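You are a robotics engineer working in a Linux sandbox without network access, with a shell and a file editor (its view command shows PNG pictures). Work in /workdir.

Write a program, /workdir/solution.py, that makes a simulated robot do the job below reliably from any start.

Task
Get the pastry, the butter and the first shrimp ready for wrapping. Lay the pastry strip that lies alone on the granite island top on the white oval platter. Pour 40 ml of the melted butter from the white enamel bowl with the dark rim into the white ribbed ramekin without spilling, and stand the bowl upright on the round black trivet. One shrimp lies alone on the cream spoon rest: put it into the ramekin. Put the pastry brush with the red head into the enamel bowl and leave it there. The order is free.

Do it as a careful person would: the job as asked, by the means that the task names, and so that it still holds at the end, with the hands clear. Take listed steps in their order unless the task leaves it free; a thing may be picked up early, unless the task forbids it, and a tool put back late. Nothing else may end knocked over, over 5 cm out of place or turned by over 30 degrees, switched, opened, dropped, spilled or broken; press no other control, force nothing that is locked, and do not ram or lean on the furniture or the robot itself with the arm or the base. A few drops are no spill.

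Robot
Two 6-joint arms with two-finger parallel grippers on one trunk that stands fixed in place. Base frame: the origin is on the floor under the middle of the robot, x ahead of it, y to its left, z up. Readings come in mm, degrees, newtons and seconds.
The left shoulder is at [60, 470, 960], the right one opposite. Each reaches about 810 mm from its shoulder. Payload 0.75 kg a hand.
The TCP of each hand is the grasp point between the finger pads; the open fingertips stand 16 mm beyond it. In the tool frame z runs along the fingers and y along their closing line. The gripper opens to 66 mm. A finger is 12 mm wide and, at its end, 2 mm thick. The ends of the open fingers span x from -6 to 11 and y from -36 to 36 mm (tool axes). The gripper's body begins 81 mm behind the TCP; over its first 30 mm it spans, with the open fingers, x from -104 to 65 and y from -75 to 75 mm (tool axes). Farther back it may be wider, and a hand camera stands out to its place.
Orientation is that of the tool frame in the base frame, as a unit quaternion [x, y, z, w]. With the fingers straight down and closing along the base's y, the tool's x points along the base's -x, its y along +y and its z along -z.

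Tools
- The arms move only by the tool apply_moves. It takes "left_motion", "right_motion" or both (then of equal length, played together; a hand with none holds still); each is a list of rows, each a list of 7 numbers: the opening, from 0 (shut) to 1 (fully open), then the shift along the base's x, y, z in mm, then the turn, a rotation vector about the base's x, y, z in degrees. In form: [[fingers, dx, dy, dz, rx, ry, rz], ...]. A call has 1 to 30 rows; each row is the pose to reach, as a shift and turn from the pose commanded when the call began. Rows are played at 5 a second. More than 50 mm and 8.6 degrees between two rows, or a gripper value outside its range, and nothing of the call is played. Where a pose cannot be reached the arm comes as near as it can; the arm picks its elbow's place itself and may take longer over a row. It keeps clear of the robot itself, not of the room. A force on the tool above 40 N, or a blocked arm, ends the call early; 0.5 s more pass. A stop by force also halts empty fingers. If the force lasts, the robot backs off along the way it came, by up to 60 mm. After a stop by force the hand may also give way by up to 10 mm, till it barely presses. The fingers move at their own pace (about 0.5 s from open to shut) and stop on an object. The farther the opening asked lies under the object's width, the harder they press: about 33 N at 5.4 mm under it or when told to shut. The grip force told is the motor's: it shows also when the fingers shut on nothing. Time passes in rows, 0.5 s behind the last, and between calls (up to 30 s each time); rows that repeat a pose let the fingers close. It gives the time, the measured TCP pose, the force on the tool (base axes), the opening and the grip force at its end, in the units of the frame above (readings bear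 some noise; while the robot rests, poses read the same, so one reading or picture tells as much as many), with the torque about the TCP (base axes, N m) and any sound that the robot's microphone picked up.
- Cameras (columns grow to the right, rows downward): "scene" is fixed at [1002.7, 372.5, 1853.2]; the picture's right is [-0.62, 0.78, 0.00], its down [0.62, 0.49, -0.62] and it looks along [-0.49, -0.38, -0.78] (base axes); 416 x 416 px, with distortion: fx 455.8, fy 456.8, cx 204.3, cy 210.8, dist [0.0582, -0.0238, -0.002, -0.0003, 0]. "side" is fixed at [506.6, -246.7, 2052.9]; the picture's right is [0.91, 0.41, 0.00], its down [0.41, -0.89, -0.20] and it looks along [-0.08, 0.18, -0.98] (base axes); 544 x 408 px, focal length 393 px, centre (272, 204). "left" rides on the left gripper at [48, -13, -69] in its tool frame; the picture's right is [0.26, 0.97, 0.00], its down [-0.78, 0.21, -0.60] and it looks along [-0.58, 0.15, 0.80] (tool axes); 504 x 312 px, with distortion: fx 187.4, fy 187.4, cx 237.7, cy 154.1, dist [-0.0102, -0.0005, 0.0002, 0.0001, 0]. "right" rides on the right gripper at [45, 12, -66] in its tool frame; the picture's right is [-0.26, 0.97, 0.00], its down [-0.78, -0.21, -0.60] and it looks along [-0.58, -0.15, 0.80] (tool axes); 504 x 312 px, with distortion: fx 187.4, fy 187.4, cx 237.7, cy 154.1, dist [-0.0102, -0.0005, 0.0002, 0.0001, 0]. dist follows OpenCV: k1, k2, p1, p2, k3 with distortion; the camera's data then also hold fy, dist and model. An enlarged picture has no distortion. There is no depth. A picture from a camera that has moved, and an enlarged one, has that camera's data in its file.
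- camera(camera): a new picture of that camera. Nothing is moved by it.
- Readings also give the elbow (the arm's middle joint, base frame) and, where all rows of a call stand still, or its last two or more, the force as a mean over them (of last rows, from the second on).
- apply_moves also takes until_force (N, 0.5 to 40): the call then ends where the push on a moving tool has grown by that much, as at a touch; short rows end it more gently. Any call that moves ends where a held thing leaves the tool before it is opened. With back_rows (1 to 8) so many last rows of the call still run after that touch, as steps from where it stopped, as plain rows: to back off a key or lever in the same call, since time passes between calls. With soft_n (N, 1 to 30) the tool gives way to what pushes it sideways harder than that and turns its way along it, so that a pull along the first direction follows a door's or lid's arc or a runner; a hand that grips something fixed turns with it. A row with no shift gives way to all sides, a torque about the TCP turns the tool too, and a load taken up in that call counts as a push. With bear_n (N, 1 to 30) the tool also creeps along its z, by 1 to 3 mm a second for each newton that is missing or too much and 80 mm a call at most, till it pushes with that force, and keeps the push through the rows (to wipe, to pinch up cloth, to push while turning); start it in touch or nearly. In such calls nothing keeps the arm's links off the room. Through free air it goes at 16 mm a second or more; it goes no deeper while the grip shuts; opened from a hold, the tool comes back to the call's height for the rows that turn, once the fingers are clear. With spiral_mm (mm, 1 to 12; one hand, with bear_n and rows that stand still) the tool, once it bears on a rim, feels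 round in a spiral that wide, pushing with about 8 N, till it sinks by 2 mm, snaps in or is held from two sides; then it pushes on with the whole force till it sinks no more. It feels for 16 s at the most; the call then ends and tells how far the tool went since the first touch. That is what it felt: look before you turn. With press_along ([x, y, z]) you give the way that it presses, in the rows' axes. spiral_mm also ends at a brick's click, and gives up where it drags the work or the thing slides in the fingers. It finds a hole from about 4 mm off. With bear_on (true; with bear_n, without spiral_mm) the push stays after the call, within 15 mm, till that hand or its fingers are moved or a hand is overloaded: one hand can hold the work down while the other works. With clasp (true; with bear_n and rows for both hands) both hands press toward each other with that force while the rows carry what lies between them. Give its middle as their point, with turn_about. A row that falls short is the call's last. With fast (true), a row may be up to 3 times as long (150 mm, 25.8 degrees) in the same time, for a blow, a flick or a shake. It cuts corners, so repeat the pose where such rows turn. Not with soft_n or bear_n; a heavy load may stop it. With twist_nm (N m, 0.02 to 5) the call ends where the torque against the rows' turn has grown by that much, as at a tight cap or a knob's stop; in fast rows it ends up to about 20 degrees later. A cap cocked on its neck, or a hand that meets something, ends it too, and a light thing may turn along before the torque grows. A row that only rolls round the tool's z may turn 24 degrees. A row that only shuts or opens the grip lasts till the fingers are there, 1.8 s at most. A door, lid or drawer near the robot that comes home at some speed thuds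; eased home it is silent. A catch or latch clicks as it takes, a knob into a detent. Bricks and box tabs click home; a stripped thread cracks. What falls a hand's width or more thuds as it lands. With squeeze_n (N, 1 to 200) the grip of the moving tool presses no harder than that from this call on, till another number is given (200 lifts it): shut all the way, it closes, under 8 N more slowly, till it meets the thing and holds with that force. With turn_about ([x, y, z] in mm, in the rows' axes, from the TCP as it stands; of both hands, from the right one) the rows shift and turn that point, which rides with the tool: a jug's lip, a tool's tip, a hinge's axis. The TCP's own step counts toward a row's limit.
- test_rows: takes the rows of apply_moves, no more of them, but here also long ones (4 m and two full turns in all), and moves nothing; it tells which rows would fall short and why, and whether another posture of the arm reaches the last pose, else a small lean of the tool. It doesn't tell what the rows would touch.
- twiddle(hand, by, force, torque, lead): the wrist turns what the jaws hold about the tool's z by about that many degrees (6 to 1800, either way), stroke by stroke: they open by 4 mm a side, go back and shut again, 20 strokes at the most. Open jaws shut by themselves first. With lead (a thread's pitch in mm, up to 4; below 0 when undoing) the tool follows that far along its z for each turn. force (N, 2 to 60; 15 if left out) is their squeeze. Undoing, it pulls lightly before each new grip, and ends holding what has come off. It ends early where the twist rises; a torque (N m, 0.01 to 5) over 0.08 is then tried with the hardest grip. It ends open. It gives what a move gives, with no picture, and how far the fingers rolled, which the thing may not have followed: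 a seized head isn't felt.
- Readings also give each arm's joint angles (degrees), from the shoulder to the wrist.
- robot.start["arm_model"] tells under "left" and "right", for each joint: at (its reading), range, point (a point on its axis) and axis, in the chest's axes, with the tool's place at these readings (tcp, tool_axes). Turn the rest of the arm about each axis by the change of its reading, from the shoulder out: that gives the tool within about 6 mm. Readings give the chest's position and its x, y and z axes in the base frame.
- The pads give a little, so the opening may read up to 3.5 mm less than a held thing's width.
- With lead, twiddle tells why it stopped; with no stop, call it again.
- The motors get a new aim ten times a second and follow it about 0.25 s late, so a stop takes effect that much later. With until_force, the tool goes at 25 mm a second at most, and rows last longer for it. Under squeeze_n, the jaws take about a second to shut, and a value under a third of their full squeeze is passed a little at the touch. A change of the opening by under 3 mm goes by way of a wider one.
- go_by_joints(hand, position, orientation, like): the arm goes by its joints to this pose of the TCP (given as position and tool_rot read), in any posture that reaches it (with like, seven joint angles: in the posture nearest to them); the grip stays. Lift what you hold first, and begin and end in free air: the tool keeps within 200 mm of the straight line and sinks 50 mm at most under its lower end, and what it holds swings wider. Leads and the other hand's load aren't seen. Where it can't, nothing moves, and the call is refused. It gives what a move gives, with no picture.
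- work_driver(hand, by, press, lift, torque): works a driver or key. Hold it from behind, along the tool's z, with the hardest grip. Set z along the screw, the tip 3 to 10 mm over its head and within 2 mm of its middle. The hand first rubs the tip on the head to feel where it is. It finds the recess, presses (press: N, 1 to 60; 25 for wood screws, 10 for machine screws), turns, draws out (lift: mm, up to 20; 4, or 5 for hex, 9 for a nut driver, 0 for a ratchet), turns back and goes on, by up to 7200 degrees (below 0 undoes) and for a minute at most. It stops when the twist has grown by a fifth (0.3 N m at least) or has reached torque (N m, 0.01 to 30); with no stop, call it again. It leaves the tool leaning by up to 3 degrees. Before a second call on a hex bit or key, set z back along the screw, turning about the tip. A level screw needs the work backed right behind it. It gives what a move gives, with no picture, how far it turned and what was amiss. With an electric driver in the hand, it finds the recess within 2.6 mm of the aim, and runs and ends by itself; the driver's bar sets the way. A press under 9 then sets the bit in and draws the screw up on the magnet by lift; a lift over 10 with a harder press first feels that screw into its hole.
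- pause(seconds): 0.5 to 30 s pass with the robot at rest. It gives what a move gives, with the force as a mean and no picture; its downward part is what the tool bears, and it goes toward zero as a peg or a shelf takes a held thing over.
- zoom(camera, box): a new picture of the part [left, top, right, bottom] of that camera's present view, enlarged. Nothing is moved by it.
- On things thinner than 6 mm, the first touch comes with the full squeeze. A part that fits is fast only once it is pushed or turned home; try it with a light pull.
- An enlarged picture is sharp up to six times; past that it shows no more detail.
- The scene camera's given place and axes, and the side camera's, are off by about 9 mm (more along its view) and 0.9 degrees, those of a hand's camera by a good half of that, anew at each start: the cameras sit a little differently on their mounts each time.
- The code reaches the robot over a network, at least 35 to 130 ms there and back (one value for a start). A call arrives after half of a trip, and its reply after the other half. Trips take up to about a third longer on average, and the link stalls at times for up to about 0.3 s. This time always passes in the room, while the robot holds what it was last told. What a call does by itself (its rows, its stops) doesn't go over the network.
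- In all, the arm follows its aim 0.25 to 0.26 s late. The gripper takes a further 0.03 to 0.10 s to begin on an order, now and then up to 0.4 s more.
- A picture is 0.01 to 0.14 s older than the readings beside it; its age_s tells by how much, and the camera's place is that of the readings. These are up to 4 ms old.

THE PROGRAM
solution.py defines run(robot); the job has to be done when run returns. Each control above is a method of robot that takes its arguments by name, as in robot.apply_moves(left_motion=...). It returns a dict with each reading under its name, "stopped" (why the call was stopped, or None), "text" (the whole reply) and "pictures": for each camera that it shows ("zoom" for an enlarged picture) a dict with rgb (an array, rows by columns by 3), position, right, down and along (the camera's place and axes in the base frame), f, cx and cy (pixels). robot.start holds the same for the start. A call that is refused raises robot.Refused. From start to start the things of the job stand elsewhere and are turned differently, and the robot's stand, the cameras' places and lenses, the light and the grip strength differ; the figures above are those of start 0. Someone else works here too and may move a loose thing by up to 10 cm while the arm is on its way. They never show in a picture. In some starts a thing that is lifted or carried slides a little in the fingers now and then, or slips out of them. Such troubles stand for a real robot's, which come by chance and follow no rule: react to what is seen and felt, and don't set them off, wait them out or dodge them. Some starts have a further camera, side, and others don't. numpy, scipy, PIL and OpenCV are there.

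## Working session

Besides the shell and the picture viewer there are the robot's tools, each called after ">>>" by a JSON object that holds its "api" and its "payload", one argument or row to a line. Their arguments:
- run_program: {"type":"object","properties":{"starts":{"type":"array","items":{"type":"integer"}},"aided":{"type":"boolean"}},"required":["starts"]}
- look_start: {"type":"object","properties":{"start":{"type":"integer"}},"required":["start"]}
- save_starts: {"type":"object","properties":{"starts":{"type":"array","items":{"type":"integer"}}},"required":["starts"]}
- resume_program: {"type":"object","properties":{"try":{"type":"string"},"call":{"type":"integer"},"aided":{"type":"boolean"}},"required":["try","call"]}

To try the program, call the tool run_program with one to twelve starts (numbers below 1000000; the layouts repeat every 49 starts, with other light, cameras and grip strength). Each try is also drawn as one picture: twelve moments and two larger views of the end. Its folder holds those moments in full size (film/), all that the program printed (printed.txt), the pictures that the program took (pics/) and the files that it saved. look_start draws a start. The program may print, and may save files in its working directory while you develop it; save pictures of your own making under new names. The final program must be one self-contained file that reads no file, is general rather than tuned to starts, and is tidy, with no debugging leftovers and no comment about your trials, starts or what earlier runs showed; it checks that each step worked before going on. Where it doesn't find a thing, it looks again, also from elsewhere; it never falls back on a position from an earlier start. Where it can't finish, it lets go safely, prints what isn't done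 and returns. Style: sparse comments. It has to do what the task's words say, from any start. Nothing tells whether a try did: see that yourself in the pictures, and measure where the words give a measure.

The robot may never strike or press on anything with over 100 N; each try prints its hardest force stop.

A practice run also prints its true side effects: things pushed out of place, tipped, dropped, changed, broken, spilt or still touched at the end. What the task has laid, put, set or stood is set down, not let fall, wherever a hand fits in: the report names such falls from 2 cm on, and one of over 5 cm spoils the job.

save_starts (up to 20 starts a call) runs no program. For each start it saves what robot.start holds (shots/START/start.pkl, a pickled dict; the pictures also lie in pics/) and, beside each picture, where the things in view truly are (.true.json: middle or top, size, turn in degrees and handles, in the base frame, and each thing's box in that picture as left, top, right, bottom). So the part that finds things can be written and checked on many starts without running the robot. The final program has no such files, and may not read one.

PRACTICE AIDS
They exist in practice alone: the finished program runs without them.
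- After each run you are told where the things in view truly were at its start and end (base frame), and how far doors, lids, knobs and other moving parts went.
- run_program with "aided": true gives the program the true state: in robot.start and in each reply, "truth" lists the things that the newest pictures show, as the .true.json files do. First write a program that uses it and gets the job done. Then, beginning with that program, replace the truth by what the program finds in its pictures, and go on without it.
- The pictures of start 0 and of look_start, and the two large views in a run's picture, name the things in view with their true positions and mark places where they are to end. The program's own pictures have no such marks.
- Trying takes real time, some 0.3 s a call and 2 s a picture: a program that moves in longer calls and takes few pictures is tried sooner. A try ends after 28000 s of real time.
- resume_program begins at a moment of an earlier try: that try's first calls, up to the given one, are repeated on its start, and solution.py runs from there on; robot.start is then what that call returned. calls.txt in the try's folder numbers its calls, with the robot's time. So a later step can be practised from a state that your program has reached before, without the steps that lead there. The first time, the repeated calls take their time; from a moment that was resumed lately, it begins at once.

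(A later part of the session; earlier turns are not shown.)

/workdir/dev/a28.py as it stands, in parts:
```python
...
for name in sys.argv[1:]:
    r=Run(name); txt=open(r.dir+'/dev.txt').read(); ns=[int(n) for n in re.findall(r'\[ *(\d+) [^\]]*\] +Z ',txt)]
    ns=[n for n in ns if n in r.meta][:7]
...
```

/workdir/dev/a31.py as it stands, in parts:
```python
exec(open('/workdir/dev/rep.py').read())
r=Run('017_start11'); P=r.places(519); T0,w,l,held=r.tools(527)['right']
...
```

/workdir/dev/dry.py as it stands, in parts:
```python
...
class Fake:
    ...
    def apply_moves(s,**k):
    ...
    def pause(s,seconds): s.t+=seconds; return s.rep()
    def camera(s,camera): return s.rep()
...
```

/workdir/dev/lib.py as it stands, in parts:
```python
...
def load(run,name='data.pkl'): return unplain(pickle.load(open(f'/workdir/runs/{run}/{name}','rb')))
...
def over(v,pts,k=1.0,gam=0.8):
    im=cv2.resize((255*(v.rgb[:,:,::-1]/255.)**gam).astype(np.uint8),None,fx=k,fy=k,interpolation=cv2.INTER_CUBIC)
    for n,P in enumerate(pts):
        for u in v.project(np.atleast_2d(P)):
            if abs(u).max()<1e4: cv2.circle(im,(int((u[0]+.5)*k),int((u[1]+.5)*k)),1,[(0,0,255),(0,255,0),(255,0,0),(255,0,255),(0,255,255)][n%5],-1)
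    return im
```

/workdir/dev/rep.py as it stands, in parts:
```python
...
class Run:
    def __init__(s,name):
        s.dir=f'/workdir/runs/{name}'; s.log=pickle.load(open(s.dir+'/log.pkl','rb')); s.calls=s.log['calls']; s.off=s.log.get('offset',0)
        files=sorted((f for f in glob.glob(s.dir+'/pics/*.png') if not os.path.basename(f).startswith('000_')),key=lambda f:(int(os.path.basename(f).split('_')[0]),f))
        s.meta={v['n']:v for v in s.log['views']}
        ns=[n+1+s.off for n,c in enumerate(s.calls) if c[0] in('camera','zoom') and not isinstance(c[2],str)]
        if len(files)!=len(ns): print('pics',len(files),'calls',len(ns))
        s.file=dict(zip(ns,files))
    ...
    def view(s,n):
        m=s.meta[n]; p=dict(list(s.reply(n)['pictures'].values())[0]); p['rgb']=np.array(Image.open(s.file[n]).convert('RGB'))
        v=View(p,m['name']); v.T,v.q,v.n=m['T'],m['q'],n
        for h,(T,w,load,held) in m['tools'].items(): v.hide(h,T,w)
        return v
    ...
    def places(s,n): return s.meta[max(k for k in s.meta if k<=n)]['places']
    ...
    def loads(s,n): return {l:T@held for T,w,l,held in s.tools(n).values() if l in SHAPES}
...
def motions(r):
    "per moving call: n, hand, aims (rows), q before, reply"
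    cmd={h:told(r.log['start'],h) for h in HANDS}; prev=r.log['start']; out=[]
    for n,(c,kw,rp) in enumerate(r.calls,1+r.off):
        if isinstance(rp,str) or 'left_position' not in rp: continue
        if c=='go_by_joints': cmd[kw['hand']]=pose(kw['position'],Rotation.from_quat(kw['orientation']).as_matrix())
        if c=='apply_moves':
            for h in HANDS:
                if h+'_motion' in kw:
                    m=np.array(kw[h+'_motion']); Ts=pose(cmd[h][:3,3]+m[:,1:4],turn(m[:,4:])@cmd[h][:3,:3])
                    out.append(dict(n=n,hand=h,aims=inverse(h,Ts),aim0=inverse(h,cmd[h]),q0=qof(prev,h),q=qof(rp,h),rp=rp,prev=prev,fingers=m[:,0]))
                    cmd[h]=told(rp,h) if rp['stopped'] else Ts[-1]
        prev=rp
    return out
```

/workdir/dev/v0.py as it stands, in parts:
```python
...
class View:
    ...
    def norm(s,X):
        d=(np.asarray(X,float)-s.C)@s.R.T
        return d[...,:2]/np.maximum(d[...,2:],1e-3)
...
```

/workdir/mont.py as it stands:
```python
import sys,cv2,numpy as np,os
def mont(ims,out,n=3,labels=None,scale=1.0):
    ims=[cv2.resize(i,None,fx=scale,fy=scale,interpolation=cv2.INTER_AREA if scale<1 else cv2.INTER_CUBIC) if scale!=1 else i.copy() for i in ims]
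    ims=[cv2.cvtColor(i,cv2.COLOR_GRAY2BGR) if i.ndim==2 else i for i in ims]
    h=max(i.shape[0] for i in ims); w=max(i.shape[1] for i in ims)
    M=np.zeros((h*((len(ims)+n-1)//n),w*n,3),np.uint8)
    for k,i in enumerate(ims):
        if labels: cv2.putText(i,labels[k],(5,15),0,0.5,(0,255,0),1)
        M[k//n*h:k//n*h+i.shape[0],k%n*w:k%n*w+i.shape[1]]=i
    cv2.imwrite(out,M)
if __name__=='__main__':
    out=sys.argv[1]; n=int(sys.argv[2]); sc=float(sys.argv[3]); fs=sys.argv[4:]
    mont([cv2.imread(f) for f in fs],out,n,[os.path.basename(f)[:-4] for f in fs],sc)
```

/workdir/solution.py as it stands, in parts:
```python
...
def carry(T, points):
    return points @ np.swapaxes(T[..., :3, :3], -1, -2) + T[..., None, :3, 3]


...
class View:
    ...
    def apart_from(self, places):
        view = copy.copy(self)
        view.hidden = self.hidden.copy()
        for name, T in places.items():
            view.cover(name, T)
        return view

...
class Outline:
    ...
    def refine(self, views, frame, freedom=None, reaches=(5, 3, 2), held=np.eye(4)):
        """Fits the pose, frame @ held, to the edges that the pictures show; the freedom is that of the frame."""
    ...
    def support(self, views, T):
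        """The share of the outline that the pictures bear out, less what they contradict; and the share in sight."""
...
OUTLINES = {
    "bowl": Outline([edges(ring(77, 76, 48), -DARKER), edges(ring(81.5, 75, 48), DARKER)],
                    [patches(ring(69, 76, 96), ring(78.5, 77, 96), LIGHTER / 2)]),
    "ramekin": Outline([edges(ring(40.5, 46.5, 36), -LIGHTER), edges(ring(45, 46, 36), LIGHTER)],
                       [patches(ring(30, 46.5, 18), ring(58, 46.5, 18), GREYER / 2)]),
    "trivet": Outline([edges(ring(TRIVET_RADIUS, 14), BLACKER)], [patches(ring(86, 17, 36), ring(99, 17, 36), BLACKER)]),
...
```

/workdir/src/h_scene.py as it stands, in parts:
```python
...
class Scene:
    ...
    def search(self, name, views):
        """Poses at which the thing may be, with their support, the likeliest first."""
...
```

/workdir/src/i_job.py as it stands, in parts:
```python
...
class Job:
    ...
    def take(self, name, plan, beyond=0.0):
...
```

View /tmp/a.png

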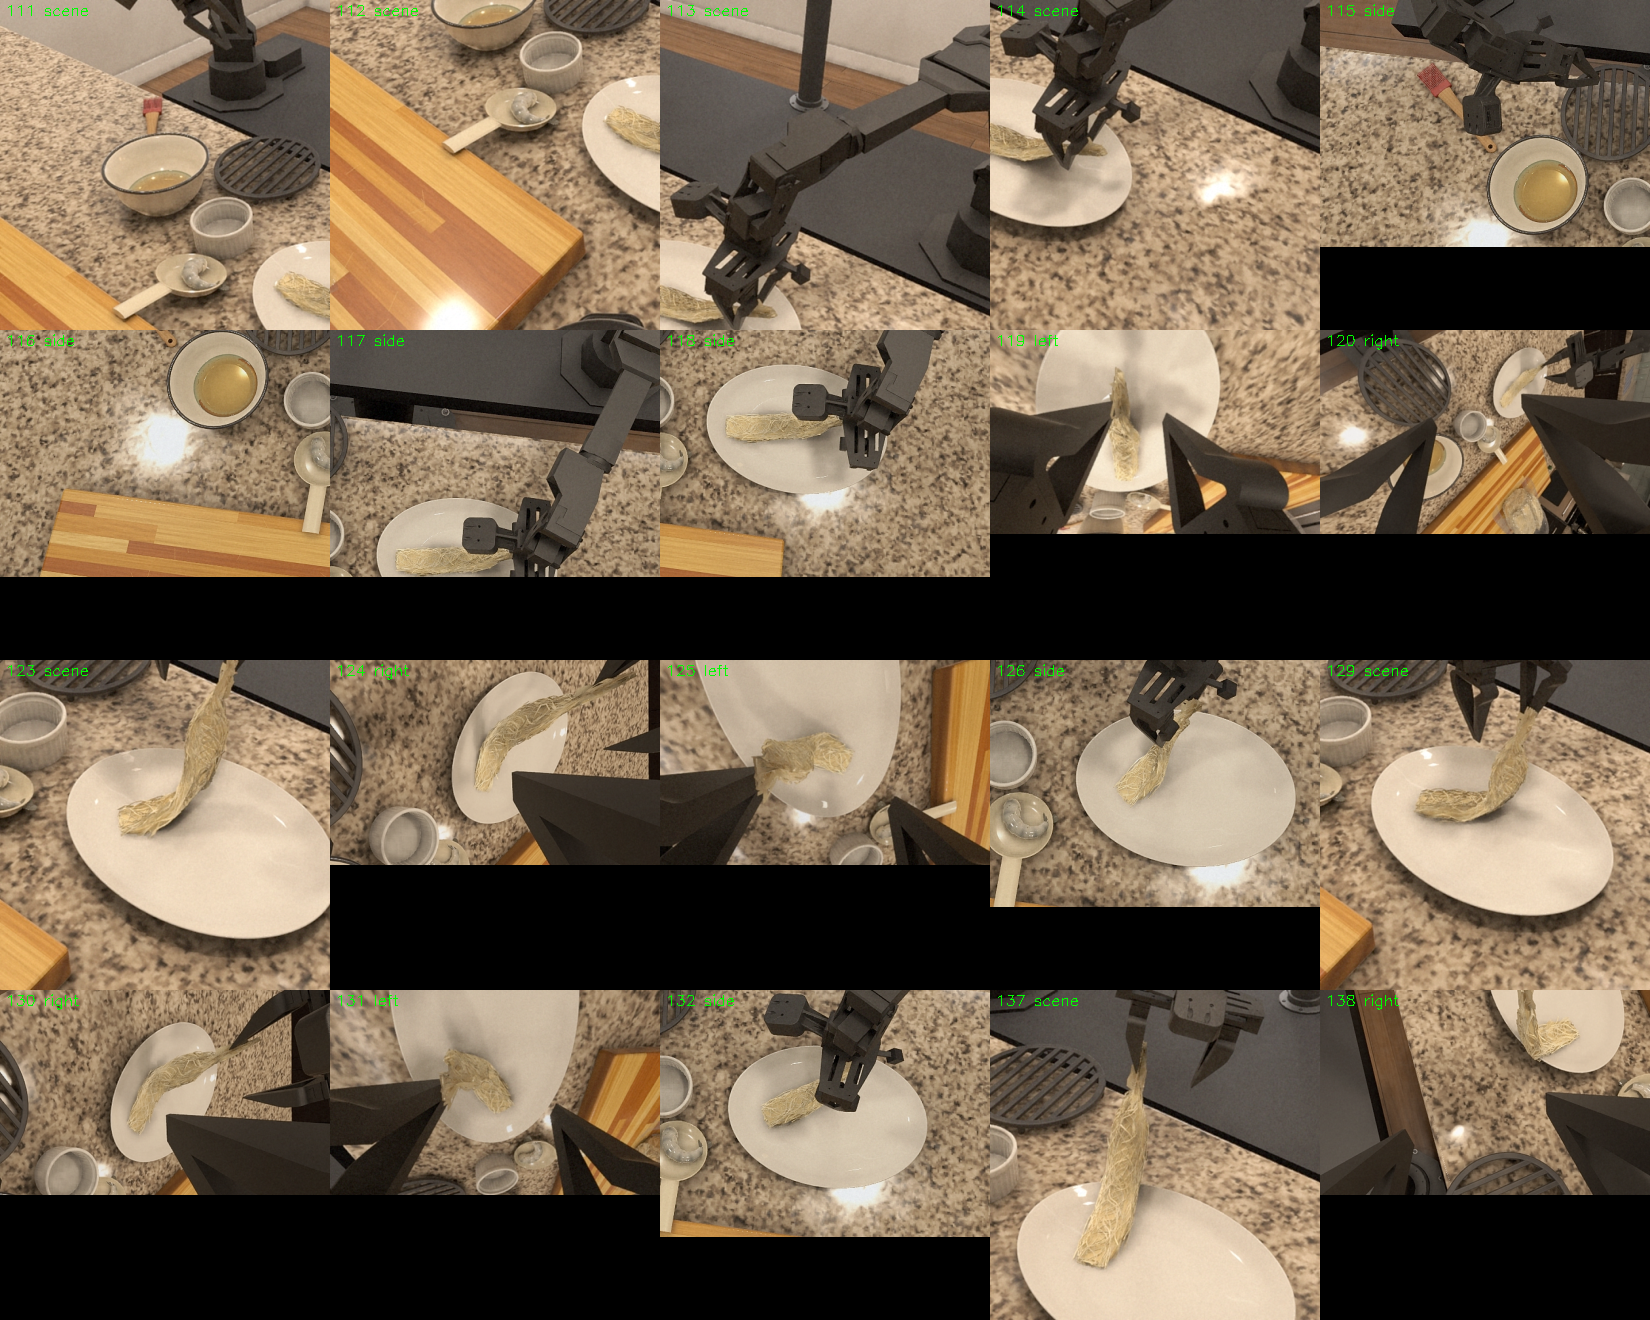

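```bash
cd /workdir/dev && cat > a32.py <<'E'
exec(open('/workdir/dev/rep.py').read())
import re
for d in sorted(glob.glob('/workdir/runs/01[4-9]_start*')+glob.glob('/workdir/runs/02*_start*')):
    if not os.path.exists(d+'/dev.txt') or not os.path.exists(d+'/log.pkl'): continue
    L=open(d+'/dev.txt').read().split('\n')
    i=next((k for k,l in enumerate(L) if '> take(strip' in l),None)
    if i is None: continue
    j=next((k for k in range(i,len(L)) if '< take' in L[k]),None)
    if j is None: continue
    n=int(L[j][1:L[j].index(']')].split()[0]); log=pickle.load(open(d+'/log.pkl','rb')); off=log.get('offset',0)
    hand=L[j].split('->')[1].strip()
    out=[]
    for m in range(n-3,n+3):
        c,kw,rp=log['calls'][m-1-off]
        if c=='apply_moves' and hand+'_motion' in kw and kw[hand+'_motion'][-1][0]<0.2: out.append(f"{kw[hand+'_motion'][-1][0]*66:.1f}:w{rp[hand+'_gripper_width']} f{rp[hand+'_grasp_force']}")
    print(os.path.basename(d),hand[0],re.search(r'z\d+/-?\d+',L[i]).group(0),' | '.join(out))
E
python3 a32.py
```

```text
014_start1 l z180/-12 9.0:w8.2 f0.9 | 9.0:w8.2 f0.2
014_start13 l z180/-11 9.0:w9.1 f0.4 | 9.0:w9.1 f0.0
014_start14 l z153/-11 7.0:w6.2 f0.3 | 7.0:w6.2 f0.7
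014_start16 l z156/-9 7.0:w6.2 f0.9 | 7.0:w6.2 f0.3
014_start19 l z180/-14 3.0:w3.0 f3.1 | 3.0:w3.0 f3.3
014_start2 l z180/-10 9.0:w8.3 f0.3 | 9.0:w8.0 f0.1
014_start21 l z177/-9 7.0:w6.2 f0.5 | 7.0:w6.2 f0.8
014_start25 l z156/-9 5.0:w5.3 f0.7 | 5.0:w5.3 f0.2
014_start30 l z165/-11 7.0:w7.0 f0.3 | 7.0:w7.0 f0.9
014_start4 l z165/-10 3.0:w3.2 f3.3 | 3.0:w3.2 f3.4
014_start7 l z168/-10 7.0:w7.0 f0.9 | 7.0:w7.0 f0.1
014_start9 l z180/-12 5.0:w5.1 f0.8 | 5.0:w5.0 f0.6
015_start0 l z168/-10 3.5:w3.5 f2.2 | 3.5:w3.5 f2.6
015_start1 l z177/168 3.5:w4.6 f5.3 | 3.5:w3.6 f2.2
015_start11 l z156/-10 3.5:w3.4 f3.3 | 3.5:w3.4 f2.2
015_start2 l z177/-11 3.5:w4.2 f1.6 | 3.5:w4.2 f2.1
015_start3 l z171/-9 3.5:w3.6 f2.3 | 3.5:w3.6 f2.5
015_start4 l z165/-10 3.5:w1.6 f0.1 | 3.5:w2.5 f0.0
015_start5 l z162/-10 3.5:w3.5 f3.9 | 3.5:w3.5 f3.4
015_start6 l z159/-9 3.5:w4.1 f2.3 | 3.5:w3.9 f1.4
016_start0 l z168/-10 3.0:w3.0 f3.8 | 3.0:w3.0 f3.4 | 3.0:w3.0 f3.3
016_start1 l z177/168 3.0:w2.9 f3.5 | 3.0:w3.1 f3.4 | 3.0:w3.1 f3.7
016_start11 l z159/-9 3.0:w3.1 f3.3 | 3.0:w3.1 f3.8
016_start24 l z180/-13 3.0:w3.1 f2.8 | 3.0:w3.1 f2.6
016_start25 l z156/-9 3.0:w3.4 f2.3 | 3.0:w3.4 f3.6 | 3.0:w3.1 f2.7
016_start3 l z168/-9 3.0:w3.6 f2.5 | 3.0:w3.6 f2.2 | 3.0:w3.6 f2.1
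016_start4 l z168/-10 3.0:w3.5 f3.9 | 3.0:w3.2 f3.7 | 3.0:w3.2 f3.7
016_start6 l z159/-10 3.0:w3.5 f2.1 | 3.0:w3.5 f2.2 | 3.0:w3.7 f2.4
017_start0 l z168/-10 3.0:w4.0 f4.7 | 3.0:w3.5 f2.7 | 3.0:w3.5 f2.1
017_start1 l z177/167 3.0:w2.9 f3.1 | 3.0:w2.9 f3.5 | 3.0:w2.9 f3.5
017_start10 l z168/-9 3.0:w3.2 f2.7 | 3.0:w3.2 f2.0 | 3.0:w3.2 f2.5
017_start11 l z159/-9 3.0:w3.4 f2.8 | 3.0:w3.4 f2.0 | 3.0:w3.4 f2.7
017_start12 l z168/-11 3.0:w3.6 f2.1 | 3.0:w3.6 f2.0 | 3.0:w3.2 f2.6
017_start15 l z168/-10 3.0:w3.2 f2.6 | 3.0:w3.2 f2.9 | 3.0:w3.2 f2.8
017_start18 l z177/-11 1.3:w3.2 f2.2 | 1.3:w3.2 f2.6 | 1.3:w3.2 f2.4 | 1.3:w2.5 f4.9
017_start20 l z168/-10 3.0:w3.8 f2.1 | 3.0:w3.8 f1.9 | 3.0:w3.6 f2.6
017_start24 l z180/-15 3.0:w3.4 f2.2 | 3.0:w3.4 f1.8 | 3.0:w3.4 f1.9
017_start3 l z168/-9 3.0:w3.6 f1.9 | 3.0:w3.6 f2.0 | 3.0:w3.4 f2.0
017_start38 l z168/-10 3.0:w3.1 f3.5 | 3.0:w3.1 f3.6
017_start4 l z168/-10 3.0:w3.2 f3.0 | 3.0:w3.2 f2.9 | 3.0:w3.2 f2.8 | 3.0:w3.2 f2.9
018_start1 l z177/168 3.0:w2.4 f0.9 | 1.3:w1.9 f0.0 | 0.0:w0.0 f25.8 | 0.0:w0.0 f25.8 | 0.0:w0.0 f25.6
018_start13 l z177/-11 3.0:w3.4 f3.0 | 3.0:w3.4 f2.2 | 3.0:w3.0 f3.0
018_start19 l z177/165 3.0:w3.0 f2.7 | 3.0:w3.0 f3.3 | 3.0:w3.0 f3.0
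018_start2 l z180/-10 3.0:w3.8 f1.8 | 3.0:w3.5 f1.8 | 3.0:w3.5 f1.9
018_start4 l z168/-10 3.0:w3.2 f3.9 | 3.0:w3.2 f4.6 | 3.0:w2.1 f0.0
018_start5 l z177/169 3.0:w3.3 f2.9 | 3.0:w3.0 f1.8
018_start7 l z168/-10 3.0:w1.9 f0.0 | 1.3:w1.9 f0.0 | 0.0:w0.0 f20.6 | 0.0:w0.0 f21.0 | 0.0:w0.0 f20.2
018_start9 l z180/-13 3.0:w3.9 f3.2 | 3.0:w3.6 f2.3 | 3.0:w3.6 f2.0
019_start1002 l z174/-9 3.0:w3.0 f2.4 | 3.0:w3.0 f2.5 | 3.0:w3.0 f2.8
019_start1003 l z177/-10 3.0:w3.0 f2.8 | 3.0:w3.0 f2.9 | 3.0:w3.0 f2.2
019_start1006 l z180/-11 3.0:w3.3 f1.6 | 3.0:w3.3 f2.1 | 3.0:w3.3 f2.0
019_start1007 l z180/-13 3.0:w3.2 f3.9 | 3.0:w2.9 f3.3
019_start1008 l z168/-12 3.0:w3.2 f2.2 | 3.0:w3.2 f2.6 | 3.0:w3.2 f2.9
019_start1009 l z177/-11 3.0:w2.9 f3.3 | 3.0:w2.9 f3.1 | 3.0:w2.9 f3.0
019_start1011 l z177/-10 3.0:w3.0 f3.3 | 3.0:w2.7 f3.1 | 3.0:w2.7 f3.5
019_start1012 l z177/-9 3.0:w3.7 f2.8 | 3.0:w3.5 f2.1 | 3.0:w3.3 f1.8
019_start1013 l z159/-9 3.0:w3.6 f2.5 | 3.0:w3.6 f2.1 | 3.0:w3.6 f2.2
019_start1014 l z165/-10 3.0:w3.4 f2.3 | 3.0:w3.4 f2.1 | 3.0:w3.4 f3.0
019_start1015 l z159/-10 3.0:w2.3 f0.0 | 1.3:w1.7 f5.0 | 1.3:w1.7 f4.3 | 1.3:w1.7 f4.8
019_start1016 l z177/-11 3.0:w3.1 f3.5 | 3.0:w3.1 f3.6 | 3.0:w3.1 f3.7 | 3.0:w3.1 f3.7
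```

```bash
cd /workdir/dev && cat > a33.py <<'E'
exec(open('/workdir/dev/rep.py').read())
ims=[];lab=[]
for x in sys.argv[1:]:
    name,ns=x.split(':'); r=Run(name)
    for n in map(int,ns.split(',')): v=r.view(n); ims.append(over(v,[])); lab.append(f'{n} {v.name}')
mont([cv2.resize(i,None,fx=540/max(i.shape[:2]),fy=540/max(i.shape[:2]),interpolation=cv2.INTER_CUBIC) for i in ims],'/tmp/a.png',3,lab)
E
python3 a33.py 019_start1012:119,124,129,130,131,137; grep -n "set_fingers(left 40\|recover\|pastry_laid\|FAILED\|lower(left" ../runs/017_start1/dev.txt | head -14 | cut -c1-170
```

```text
14:[ 60  82.4]  pastry_laid() -> False  
28:[ 88 117.0]      lower(left 923.45) -> 930.75 <[397.9 110.5 930.8] x-13 z176/158> w48.0 q[-44.  32.  69.  -6.  84. 147.] e[-0.  -1.4 -0.  -0.1 -0.1 -0.3] F[3.6, -2.3, 
32:[108 152.9]    lower(left 940.45) -> 943.65 <[516.2 166.7 943.7] x89 z177/-86> w2.9 q[-30.  40.  51.  -7.  88.  59.] e[ 0.  -1.8  0.2 -0.1 -0.2 -0.1] F[-15.6, 10.6, -6
33:[109 154.3]    set_fingers(left 40) -> None <[516.4 166.9 943.9] x89 z177/-83> w40.1 q[-30.  40.  51.  -7.  88.  59.] e[ 0.  -1.8  0.3 -0.2 -0.2 -0.1] F[-1.1, 1.9, -2.
38:[130 167.5]  pastry_laid() -> False  3s
47:[138 179.8]      FAILED in approach the pastry has moved
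48:[138 179.8]  > recover()
59:[162 203.6]  pastry_laid() -> False  
69:[185 231.4]      lower(left 923.45) -> 933.76 <[478.7 473.1 933.8] x-169 z177/11> w48.0 q[  2.  13.  98.  -4.  68. -11.] e[ 0.1 -1.1 -0.2  0.2  0.3 -0.3] F[6.9, -0.6, 
75:[210 278.1]    lower(left 940.45) -> 938.83 <[514.5 169.2 938.8] x89 z177/-92> w0.5 q[-30.  40.  52.  -7.  88.  59.] e[-0.1 -1.6 -1.  -0.1  0.5 -0.1] F[7.2, -4.8, -0.4
76:[211 279.5]    set_fingers(left 40) -> None <[514.7 169.2 939. ] x89 z177/-92> w39.6 q[-30.  40.  52.  -7.  88.  59.] e[-0.1 -1.6 -0.9 -0.1  0.5 -0.1] F[2.3, -1.3, -2.
81:[230 292.6]  pastry_laid() -> False  
91:[255 329.8]      lower(left 923.19) -> 930.76 <[481.4 463.3 930.8] x20 z178/32> w47.5 q[  1.  14.  96.  -3.  69. 158.] e[-0.  -1.2 -0.2 -0.1 -0.1 -0.2] F[-6.9, 0.7, -2
96:[278 380.8]    lower(left 940.19) -> 939.49 <[513.8 172.3 939.5] x-92 z177/-94> w2.2 q[ -30.   40.   53.   -7.   87. -120.] e[-0.1 -1.7 -0.6  0.2  0.1 -0. ] F[0.2, -0.
```

View /tmp/a.png

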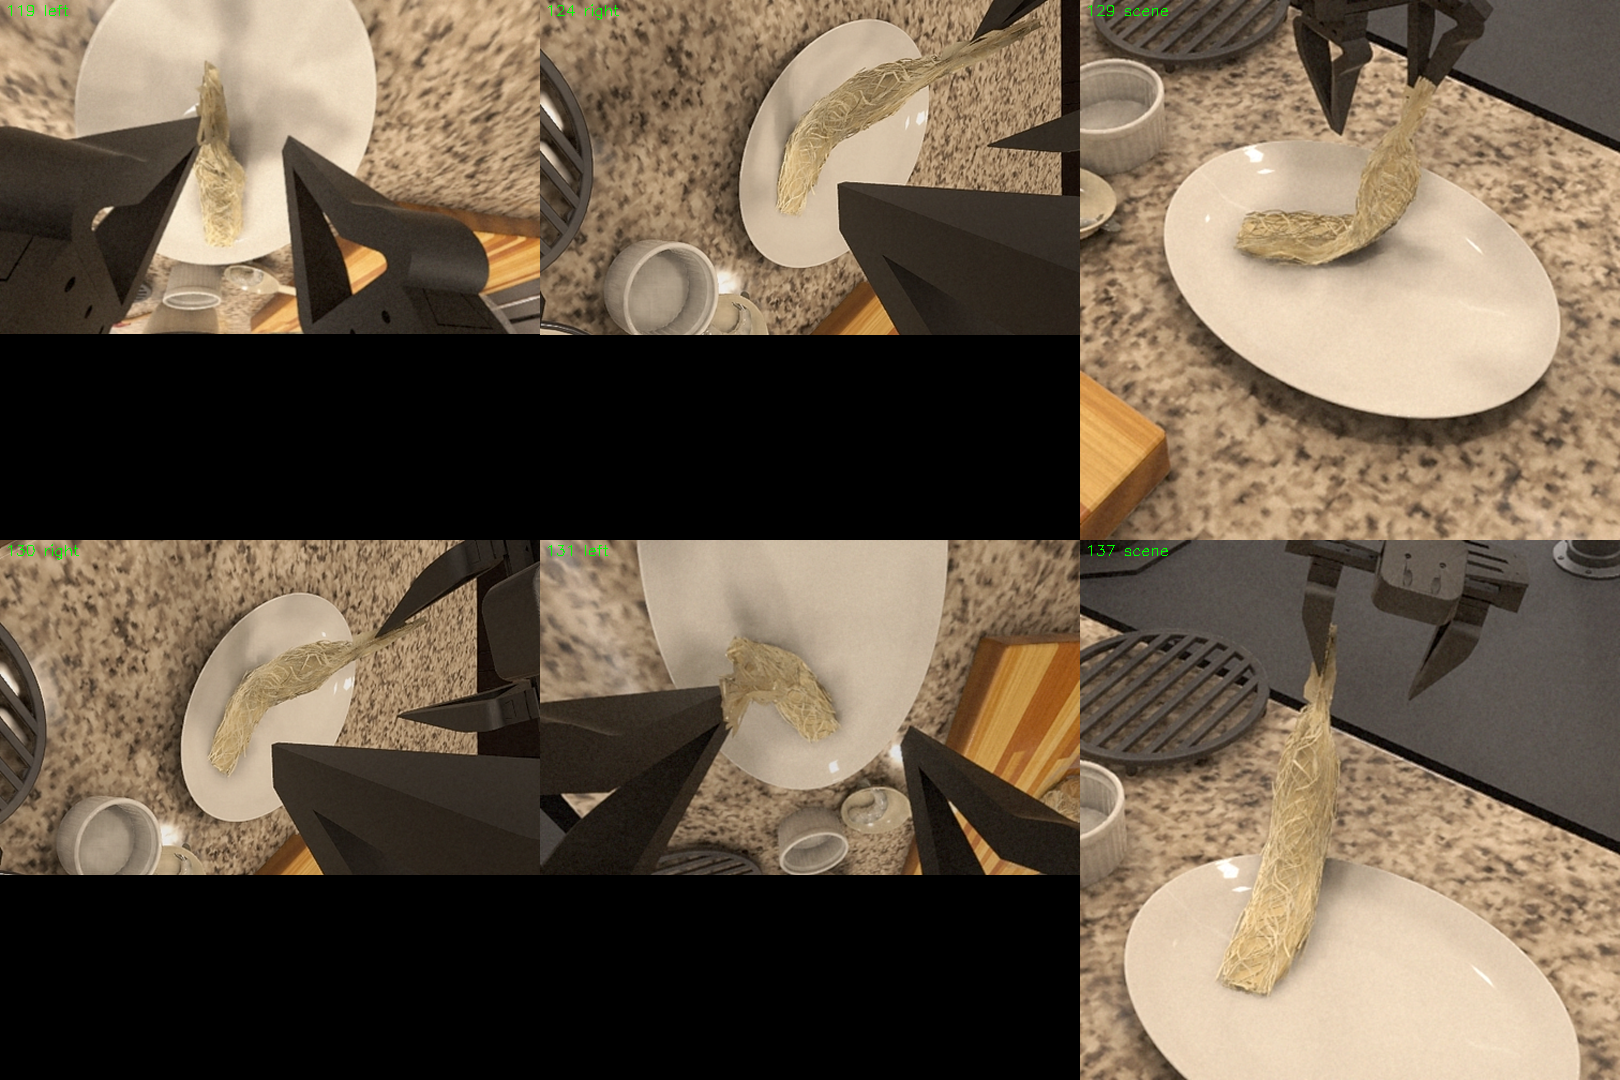

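```bash
cd /workdir/dev && cat > y0.py <<'E'
import numpy as np
from scipy.spatial.transform import Rotation
class X:
    def __init__(s, robot): s.r = robot; s.rp = robot.start; s.w = 40
    def R(s): return Rotation.from_quat(s.rp['left_tool_rot']).as_matrix()
    def rows(s, rows, **kw):
        s.rp = s.r.apply_moves(left_motion=[[w / 66, *map(float, d), 0, 0, 0] for w, d in rows], **kw); s.w = rows[-1][0]
        if s.rp['stopped']: print('stopped', s.rp['stopped'])
    def go(s, d, step=8, w=None):
        d = np.array(d, float); n = int(np.linalg.norm(d) / step) + 1; w = s.w if w is None else w
        s.rows([(w, d * (k + 1) / n) for k in range(n)] + [(w, d)] * 2)
    def fingers(s, w, n=3): s.rows([(w, (0, 0, 0))] * n)
    def show(s, label):
        r = s.r.camera(camera='left')
        t = [t for t in r['truth'] if t['name'] == 'kataifi pastry strip']
        print(label, s.rp['left_position'], 'w', s.rp['left_gripper_width'], 'f', s.rp['left_grasp_force'], t[0]['centre'] if t else None, 'top', max(c[2] for c in t[0]['corners']) if t else None)
E
cat y0.py - > ../solution.py <<'E'
def run(robot):
    x = X(robot); x.show('start')
    robot.pause(seconds=20); x.show('waited')
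    for k in range(3):
        x.go((0, 0, -45)); x.fingers(0, 5); x.show('shut'); x.fingers(40); x.go((0, 0, 45)); x.show('lifted')
E
```

```text
(no output)
```

>>> {"api": "resume_program", "payload": {
  "try": "019_start1012",
  "call": 110,
  "aided": true
}}

```text
start 1012: the program ran to its end; ended at 186 s after 21 calls; force stops 0; side effects: none; picture: runs/020_start1012/film.png
truly, at the start (base frame, mm): kataifi pastry strip middle [478.0, 51.0, 919.0]; serving platter middle [510.0, 200.0, 928.0], turned -90.0 degrees; white enamel bowl middle [490.0, -200.0, 953.0], turned -90.0 degrees; ramekin middle [500.0, -50.0, 937.0], turned -90.0 degrees; trivet middle [336.0, -114.0, 923.0], turned 7.0 degrees; peeled shrimp middle [584.0, -17.0, 932.0]; pastry brush middle [362.0, -387.0, 920.0], turned -130.0 degrees; cream spoon rest middle [624.0, -18.0, 941.0], turned -90.0 degrees
truly, at the end (base frame, mm): kataifi pastry strip middle [521.0, 207.0, 926.0]; serving platter middle [510.0, 200.0, 928.0], turned -90.0 degrees; white enamel bowl middle [490.0, -200.0, 953.0], turned -90.0 degrees; ramekin middle [500.0, -50.0, 937.0], turned -90.0 degrees; trivet middle [336.0, -114.0, 923.0], turned 7.0 degrees; peeled shrimp middle [584.0, -17.0, 932.0]; pastry brush middle [362.0, -387.0, 920.0], turned -130.0 degrees; cream spoon rest middle [624.0, -18.0, 941.0], turned -90.0 degrees; black pot middle [855.0, 374.0, 983.0], turned -55.0 degrees; black pot lid middle [855.0, 374.0, 1081.0], turned -66.0 degrees
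start [509.1, 275.2, 984.5] w 40.3 f 0.1 [507.0, 201.0, 938.0] top 981.0
waited [509.1, 275.2, 984.5] w 40.3 f 0.1 [507.0, 201.0, 939.0] top 988.0
shut [509.0, 274.2, 958.4] w 0.0 f 29.0 [520.0, 204.0, 930.0] top 946.0
lifted [507.5, 274.8, 986.6] w 40.0 f 0.0 [521.0, 207.0, 926.0] top 930.0
shut [507.9, 274.6, 956.4] w 0.0 f 23.7 [521.0, 207.0, 926.0] top 930.0
lifted [507.1, 275.4, 987.2] w 40.0 f 0.0 [521.0, 207.0, 926.0] top 930.0
shut [508.0, 275.1, 957.2] w 0.0 f 24.3 [521.0, 207.0, 926.0] top 930.0
lifted [507.8, 275.3, 988.9] w 40.0 f 0.1 [521.0, 207.0, 926.0] top 930.0
```

>>> {"api": "resume_program", "payload": {
  "try": "017_start1",
  "call": 110,
  "aided": true
}}

```text
start 1: the program ran to its end; ended at 200 s after 21 calls; force stops 0; side effects: none; picture: runs/021_start1/film.png
truly, at the start (base frame, mm): kataifi pastry strip middle [478.0, 101.0, 919.0]; serving platter middle [510.0, 250.0, 928.0], turned -90.0 degrees; white enamel bowl middle [490.0, -150.0, 953.0], turned -90.0 degrees; ramekin middle [500.0, 0.0, 937.0], turned -90.0 degrees; trivet middle [330.0, -29.0, 923.0], turned -96.0 degrees; peeled shrimp middle [584.0, 33.0, 932.0]; pastry brush middle [527.0, -294.0, 920.0], turned -165.0 degrees; cream spoon rest middle [624.0, 32.0, 941.0], turned -90.0 degrees; lemon middle [640.0, -660.0, 942.0], turned -60.0 degrees
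truly, at the end (base frame, mm): kataifi pastry strip middle [511.0, 241.0, 926.0]; serving platter middle [510.0, 250.0, 928.0], turned -90.0 degrees; white enamel bowl middle [490.0, -150.0, 953.0], turned -90.0 degrees; ramekin middle [500.0, 0.0, 937.0], turned -90.0 degrees; trivet middle [330.0, -29.0, 923.0], turned -96.0 degrees; peeled shrimp middle [584.0, 33.0, 932.0]; pastry brush middle [527.0, -294.0, 920.0], turned -165.0 degrees; cream spoon rest middle [624.0, 32.0, 941.0], turned -90.0 degrees; black pot middle [855.0, 424.0, 983.0], turned -55.0 degrees; black pot lid middle [855.0, 424.0, 1081.0], turned -66.0 degrees
start [512.8, 175.3, 988.8] w 40.1 f 0.0 [494.0, 247.0, 947.0] top 972.0
waited [512.8, 175.3, 988.8] w 40.1 f 0.0 [494.0, 246.0, 950.0] top 978.0
shut [510.9, 176.9, 948.0] w 0.0 f 28.6 [508.0, 245.0, 928.0] top 939.0
lifted [511.9, 175.5, 995.2] w 40.1 f 0.0 [510.0, 242.0, 926.0] top 931.0
shut [512.9, 175.3, 955.9] w 0.0 f 25.9 [510.0, 241.0, 926.0] top 930.0
lifted [512.1, 175.5, 997.6] w 40.1 f 0.0 [511.0, 241.0, 926.0] top 930.0
shut [511.8, 176.2, 954.6] w 0.0 f 25.8 [511.0, 241.0, 926.0] top 930.0
lifted [511.8, 175.6, 997.5] w 40.1 f 0.0 [511.0, 241.0, 926.0] top 930.0
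```

```bash
cd /workdir/dev && cat y0.py - > ../solution.py <<'E'
def run(robot):
    x = X(robot); x.show('start')
    x.fingers(0, 3); x.show('shut'); x.fingers(40); x.show('open'); x.go((0, 0, 45)); x.show('lifted')
E
```

```text
(no output)
```

>>> {"api": "resume_program", "payload": {
  "try": "017_start1",
  "call": 108,
  "aided": true
}}

```text
start 1: the program ran to its end; ended at 158 s after 7 calls; force stops 0; side effects: none; picture: runs/022_start1/film.png
truly, at the start (base frame, mm): kataifi pastry strip middle [478.0, 101.0, 919.0]; serving platter middle [510.0, 250.0, 928.0], turned -90.0 degrees; white enamel bowl middle [490.0, -150.0, 953.0], turned -90.0 degrees; ramekin middle [500.0, 0.0, 937.0], turned -90.0 degrees; trivet middle [330.0, -29.0, 923.0], turned -96.0 degrees; peeled shrimp middle [584.0, 33.0, 932.0]; pastry brush middle [527.0, -294.0, 920.0], turned -165.0 degrees; cream spoon rest middle [624.0, 32.0, 941.0], turned -90.0 degrees; lemon middle [640.0, -660.0, 942.0], turned -60.0 degrees
truly, at the end (base frame, mm): kataifi pastry strip middle [502.0, 247.0, 927.0]; serving platter middle [510.0, 250.0, 928.0], turned -90.0 degrees; white enamel bowl middle [490.0, -150.0, 953.0], turned -90.0 degrees; ramekin middle [500.0, 0.0, 937.0], turned -90.0 degrees; trivet middle [330.0, -29.0, 923.0], turned -96.0 degrees; peeled shrimp middle [584.0, 33.0, 932.0]; pastry brush middle [527.0, -294.0, 920.0], turned -165.0 degrees; cream spoon rest middle [624.0, 32.0, 941.0], turned -90.0 degrees; black pot middle [855.0, 424.0, 983.0], turned -55.0 degrees; black pot lid middle [855.0, 424.0, 1081.0], turned -66.0 degrees
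start [514.4, 174.1, 945.1] w 2.9 f 3.3 [506.0, 251.0, 929.0] top 935.0
shut [514.5, 174.2, 945.3] w 0.0 f 29.4 [508.0, 247.0, 929.0] top 937.0
open [514.1, 174.0, 946.1] w 40.1 f 0.1 [502.0, 247.0, 927.0] top 928.0
lifted [513.4, 174.9, 993.5] w 40.1 f 0.0 [502.0, 247.0, 927.0] top 928.0
```

>>> {"api": "resume_program", "payload": {
  "try": "019_start1012",
  "call": 108,
  "aided": true
}}

```text
start 1012: the program ran to its end; ended at 144 s after 7 calls; force stops 0; side effects: none; picture: runs/023_start1012/film.png
truly, at the start (base frame, mm): kataifi pastry strip middle [478.0, 51.0, 919.0]; serving platter middle [510.0, 200.0, 928.0], turned -90.0 degrees; white enamel bowl middle [490.0, -200.0, 953.0], turned -90.0 degrees; ramekin middle [500.0, -50.0, 937.0], turned -90.0 degrees; trivet middle [336.0, -114.0, 923.0], turned 7.0 degrees; peeled shrimp middle [584.0, -17.0, 932.0]; pastry brush middle [362.0, -387.0, 920.0], turned -130.0 degrees; cream spoon rest middle [624.0, -18.0, 941.0], turned -90.0 degrees
truly, at the end (base frame, mm): kataifi pastry strip middle [523.0, 194.0, 927.0]; serving platter middle [510.0, 200.0, 928.0], turned -90.0 degrees; white enamel bowl middle [490.0, -200.0, 953.0], turned -90.0 degrees; ramekin middle [500.0, -50.0, 937.0], turned -90.0 degrees; trivet middle [336.0, -114.0, 923.0], turned 7.0 degrees; peeled shrimp middle [584.0, -17.0, 932.0]; pastry brush middle [362.0, -387.0, 920.0], turned -130.0 degrees; cream spoon rest middle [624.0, -18.0, 941.0], turned -90.0 degrees; black pot middle [855.0, 374.0, 983.0], turned -55.0 degrees; black pot lid middle [855.0, 374.0, 1081.0], turned -66.0 degrees
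start [508.8, 274.4, 941.3] w 3.3 f 1.3 [516.0, 193.0, 927.0] top 934.0
shut [509.0, 274.5, 941.4] w 0.0 f 25.4 [519.0, 194.0, 927.0] top 932.0
open [510.0, 274.4, 941.3] w 40.0 f 0.0 [522.0, 194.0, 927.0] top 932.0
lifted [510.6, 274.0, 977.3] w 40.0 f 0.0 [523.0, 194.0, 927.0] top 936.0
```

```bash
cd /workdir/dev && cat y0.py - > ../solution.py <<'E'
def run(robot):
    x = X(robot); x.show('start')
    for k in range(2):
        x.go((0, 0, -45)); x.rows([(0, (0, 0, 0))] * 3, squeeze_n=5); x.show('shut'); x.rows([(40, (0, 0, 0))] * 3, squeeze_n=200); x.go((0, 0, 45)); x.show('lifted')
E
cat > a34.py <<'E'
exec(open('/workdir/dev/rep.py').read())
ims=[];lab=[]
for x in sys.argv[1:]:
    name,ns=x.split(':'); r=Run(name)
    for n in map(int,ns.split(',')):
        v=r.view(n); T=r.places(n)['ramekin']; o=OUTLINES['ramekin']; va=v.apart_from(r.loads(n))
        T2=o.refine([va],T); print(n,v.name,np.round(v.q),'place',T[:3,3],o.support([va],T),'refined',T2[:3,3],o.support([va],T2))
        ims.append(over(v,[carry(T,o.points)])); lab.append(f'{n} {v.name}')
mont([cv2.resize(i,None,fx=540/max(i.shape[:2]),fy=540/max(i.shape[:2]),interpolation=cv2.INTER_CUBIC) for i in ims],'/tmp/a.png',3,lab)
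E
python3 a34.py 019_start1007:188,207,243; head -3 ../runs/019_start1007/dev.txt | cut -c1-200; grep -n "def over" -A8 lib.py
```

```text
188 left [-52.  27.  58.   7.  69. 141.] place [500.38  -1.39 914.  ] (np.float64(0.6128839436504576), np.float64(0.7666666666666667)) refined [499.78   0.65 914.  ] (np.float64(0.7467668139272265), np.float64(0.7777777777777778))
207 left [-28.  13. 100. -66.  38. -43.] place [500.04  -0.03 914.  ] (np.float64(0.04669805235332913), np.float64(0.9444444444444444)) refined [501.47  -6.49 914.  ] (np.float64(0.6668776426050398), np.float64(0.9111111111111111))
243 left [-28.  13. 101. -66.  38. -43.] place [500.21  -0.47 914.  ] (np.float64(0.08174054390854306), np.float64(0.9444444444444444)) refined [501.66  -6.46 914.  ] (np.float64(0.693415610326661), np.float64(0.9111111111111111))
[ 31  23.6]  fit({..} views:le,ri,le,ri,le,ri,le,ri,le,ri,le,ri,le,ri) -> {..} {'left': 5, 'right': 7} 11s
[ 35  38.0]  find_board(<<run_path>.View object at 0x7f9cb63f4520> [5.  0.2 0.3]) -> <[ 684.  -380.1  914. ] x0 z0/0>  
[ 36  38.0]  find_board(<<run_path>.View object at 0x7f9cb63f4520> [5.  0.2 0.3]) -> <[ 684. -364.  914.] x0 z0/0>  
27:def over(v,pts,k=1.0,gam=0.8):
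28-    im=cv2.resize((255*(v.rgb[:,:,::-1]/255.)**gam).astype(np.uint8),None,fx=k,fy=k,interpolation=cv2.INTER_CUBIC)
29-    for n,P in enumerate(pts):
30-        for u in v.project(np.atleast_2d(P)):
31-            if abs(u).max()<1e4: cv2.circle(im,(int((u[0]+.5)*k),int((u[1]+.5)*k)),1,[(0,0,255),(0,255,0),(255,0,0),(255,0,255),(0,255,255)][n%5],-1)
32-    return im
```

>>> {"api": "resume_program", "payload": {
  "try": "017_start1",
  "call": 110,
  "aided": true
}}

```text
start 1: the program ran to its end; ended at 175 s after 13 calls; force stops 0; side effects: none; picture: runs/024_start1/film.png
truly, at the start (base frame, mm): kataifi pastry strip middle [478.0, 101.0, 919.0]; serving platter middle [510.0, 250.0, 928.0], turned -90.0 degrees; white enamel bowl middle [490.0, -150.0, 953.0], turned -90.0 degrees; ramekin middle [500.0, 0.0, 937.0], turned -90.0 degrees; trivet middle [330.0, -29.0, 923.0], turned -96.0 degrees; peeled shrimp middle [584.0, 33.0, 932.0]; pastry brush middle [527.0, -294.0, 920.0], turned -165.0 degrees; cream spoon rest middle [624.0, 32.0, 941.0], turned -90.0 degrees; lemon middle [640.0, -660.0, 942.0], turned -60.0 degrees
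truly, at the end (base frame, mm): kataifi pastry strip middle [497.0, 246.0, 926.0]; serving platter middle [510.0, 250.0, 928.0], turned -90.0 degrees; white enamel bowl middle [490.0, -150.0, 953.0], turned -90.0 degrees; ramekin middle [500.0, 0.0, 937.0], turned -90.0 degrees; trivet middle [330.0, -29.0, 923.0], turned -96.0 degrees; peeled shrimp middle [584.0, 33.0, 932.0]; pastry brush middle [527.0, -294.0, 920.0], turned -165.0 degrees; cream spoon rest middle [624.0, 32.0, 941.0], turned -90.0 degrees; black pot middle [855.0, 424.0, 983.0], turned -55.0 degrees; black pot lid middle [855.0, 424.0, 1081.0], turned -66.0 degrees
start [512.8, 175.3, 988.8] w 40.1 f 0.0 [494.0, 247.0, 947.0] top 972.0
shut [510.6, 176.3, 948.0] w 2.4 f 6.8 [504.0, 249.0, 929.0] top 933.0
lifted [512.2, 175.3, 997.6] w 40.3 f 0.2 [493.0, 245.0, 951.0] top 979.0
shut [512.2, 175.1, 956.6] w 0.0 f 13.6 [504.0, 246.0, 931.0] top 944.0
lifted [511.5, 175.2, 997.1] w 40.1 f 0.0 [497.0, 246.0, 926.0] top 929.0
```

>>> {"api": "resume_program", "payload": {
  "try": "019_start1012",
  "call": 110,
  "aided": true
}}

```text
start 1012: the program ran to its end; ended at 161 s after 13 calls; force stops 0; side effects: none; picture: runs/025_start1012/film.png
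truly, at the start (base frame, mm): kataifi pastry strip middle [478.0, 51.0, 919.0]; serving platter middle [510.0, 200.0, 928.0], turned -90.0 degrees; white enamel bowl middle [490.0, -200.0, 953.0], turned -90.0 degrees; ramekin middle [500.0, -50.0, 937.0], turned -90.0 degrees; trivet middle [336.0, -114.0, 923.0], turned 7.0 degrees; peeled shrimp middle [584.0, -17.0, 932.0]; pastry brush middle [362.0, -387.0, 920.0], turned -130.0 degrees; cream spoon rest middle [624.0, -18.0, 941.0], turned -90.0 degrees
truly, at the end (base frame, mm): kataifi pastry strip middle [510.0, 200.0, 927.0]; serving platter middle [510.0, 200.0, 928.0], turned -90.0 degrees; white enamel bowl middle [490.0, -200.0, 953.0], turned -90.0 degrees; ramekin middle [500.0, -50.0, 937.0], turned -90.0 degrees; trivet middle [336.0, -114.0, 923.0], turned 7.0 degrees; peeled shrimp middle [584.0, -17.0, 932.0]; pastry brush middle [362.0, -387.0, 920.0], turned -130.0 degrees; cream spoon rest middle [624.0, -18.0, 941.0], turned -90.0 degrees; black pot middle [855.0, 374.0, 983.0], turned -55.0 degrees; black pot lid middle [855.0, 374.0, 1081.0], turned -66.0 degrees
start [509.1, 275.2, 984.5] w 40.3 f 0.1 [507.0, 201.0, 938.0] top 981.0
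shut [508.3, 275.3, 951.7] w 0.0 f 15.0 [510.0, 199.0, 927.0] top 931.0
lifted [508.0, 275.2, 984.6] w 40.0 f 0.1 [509.0, 200.0, 927.0] top 929.0
shut [507.5, 274.9, 953.3] w 0.0 f 0.0 [509.0, 200.0, 927.0] top 929.0
lifted [507.7, 274.6, 984.5] w 40.0 f 0.0 [510.0, 200.0, 927.0] top 929.0
```

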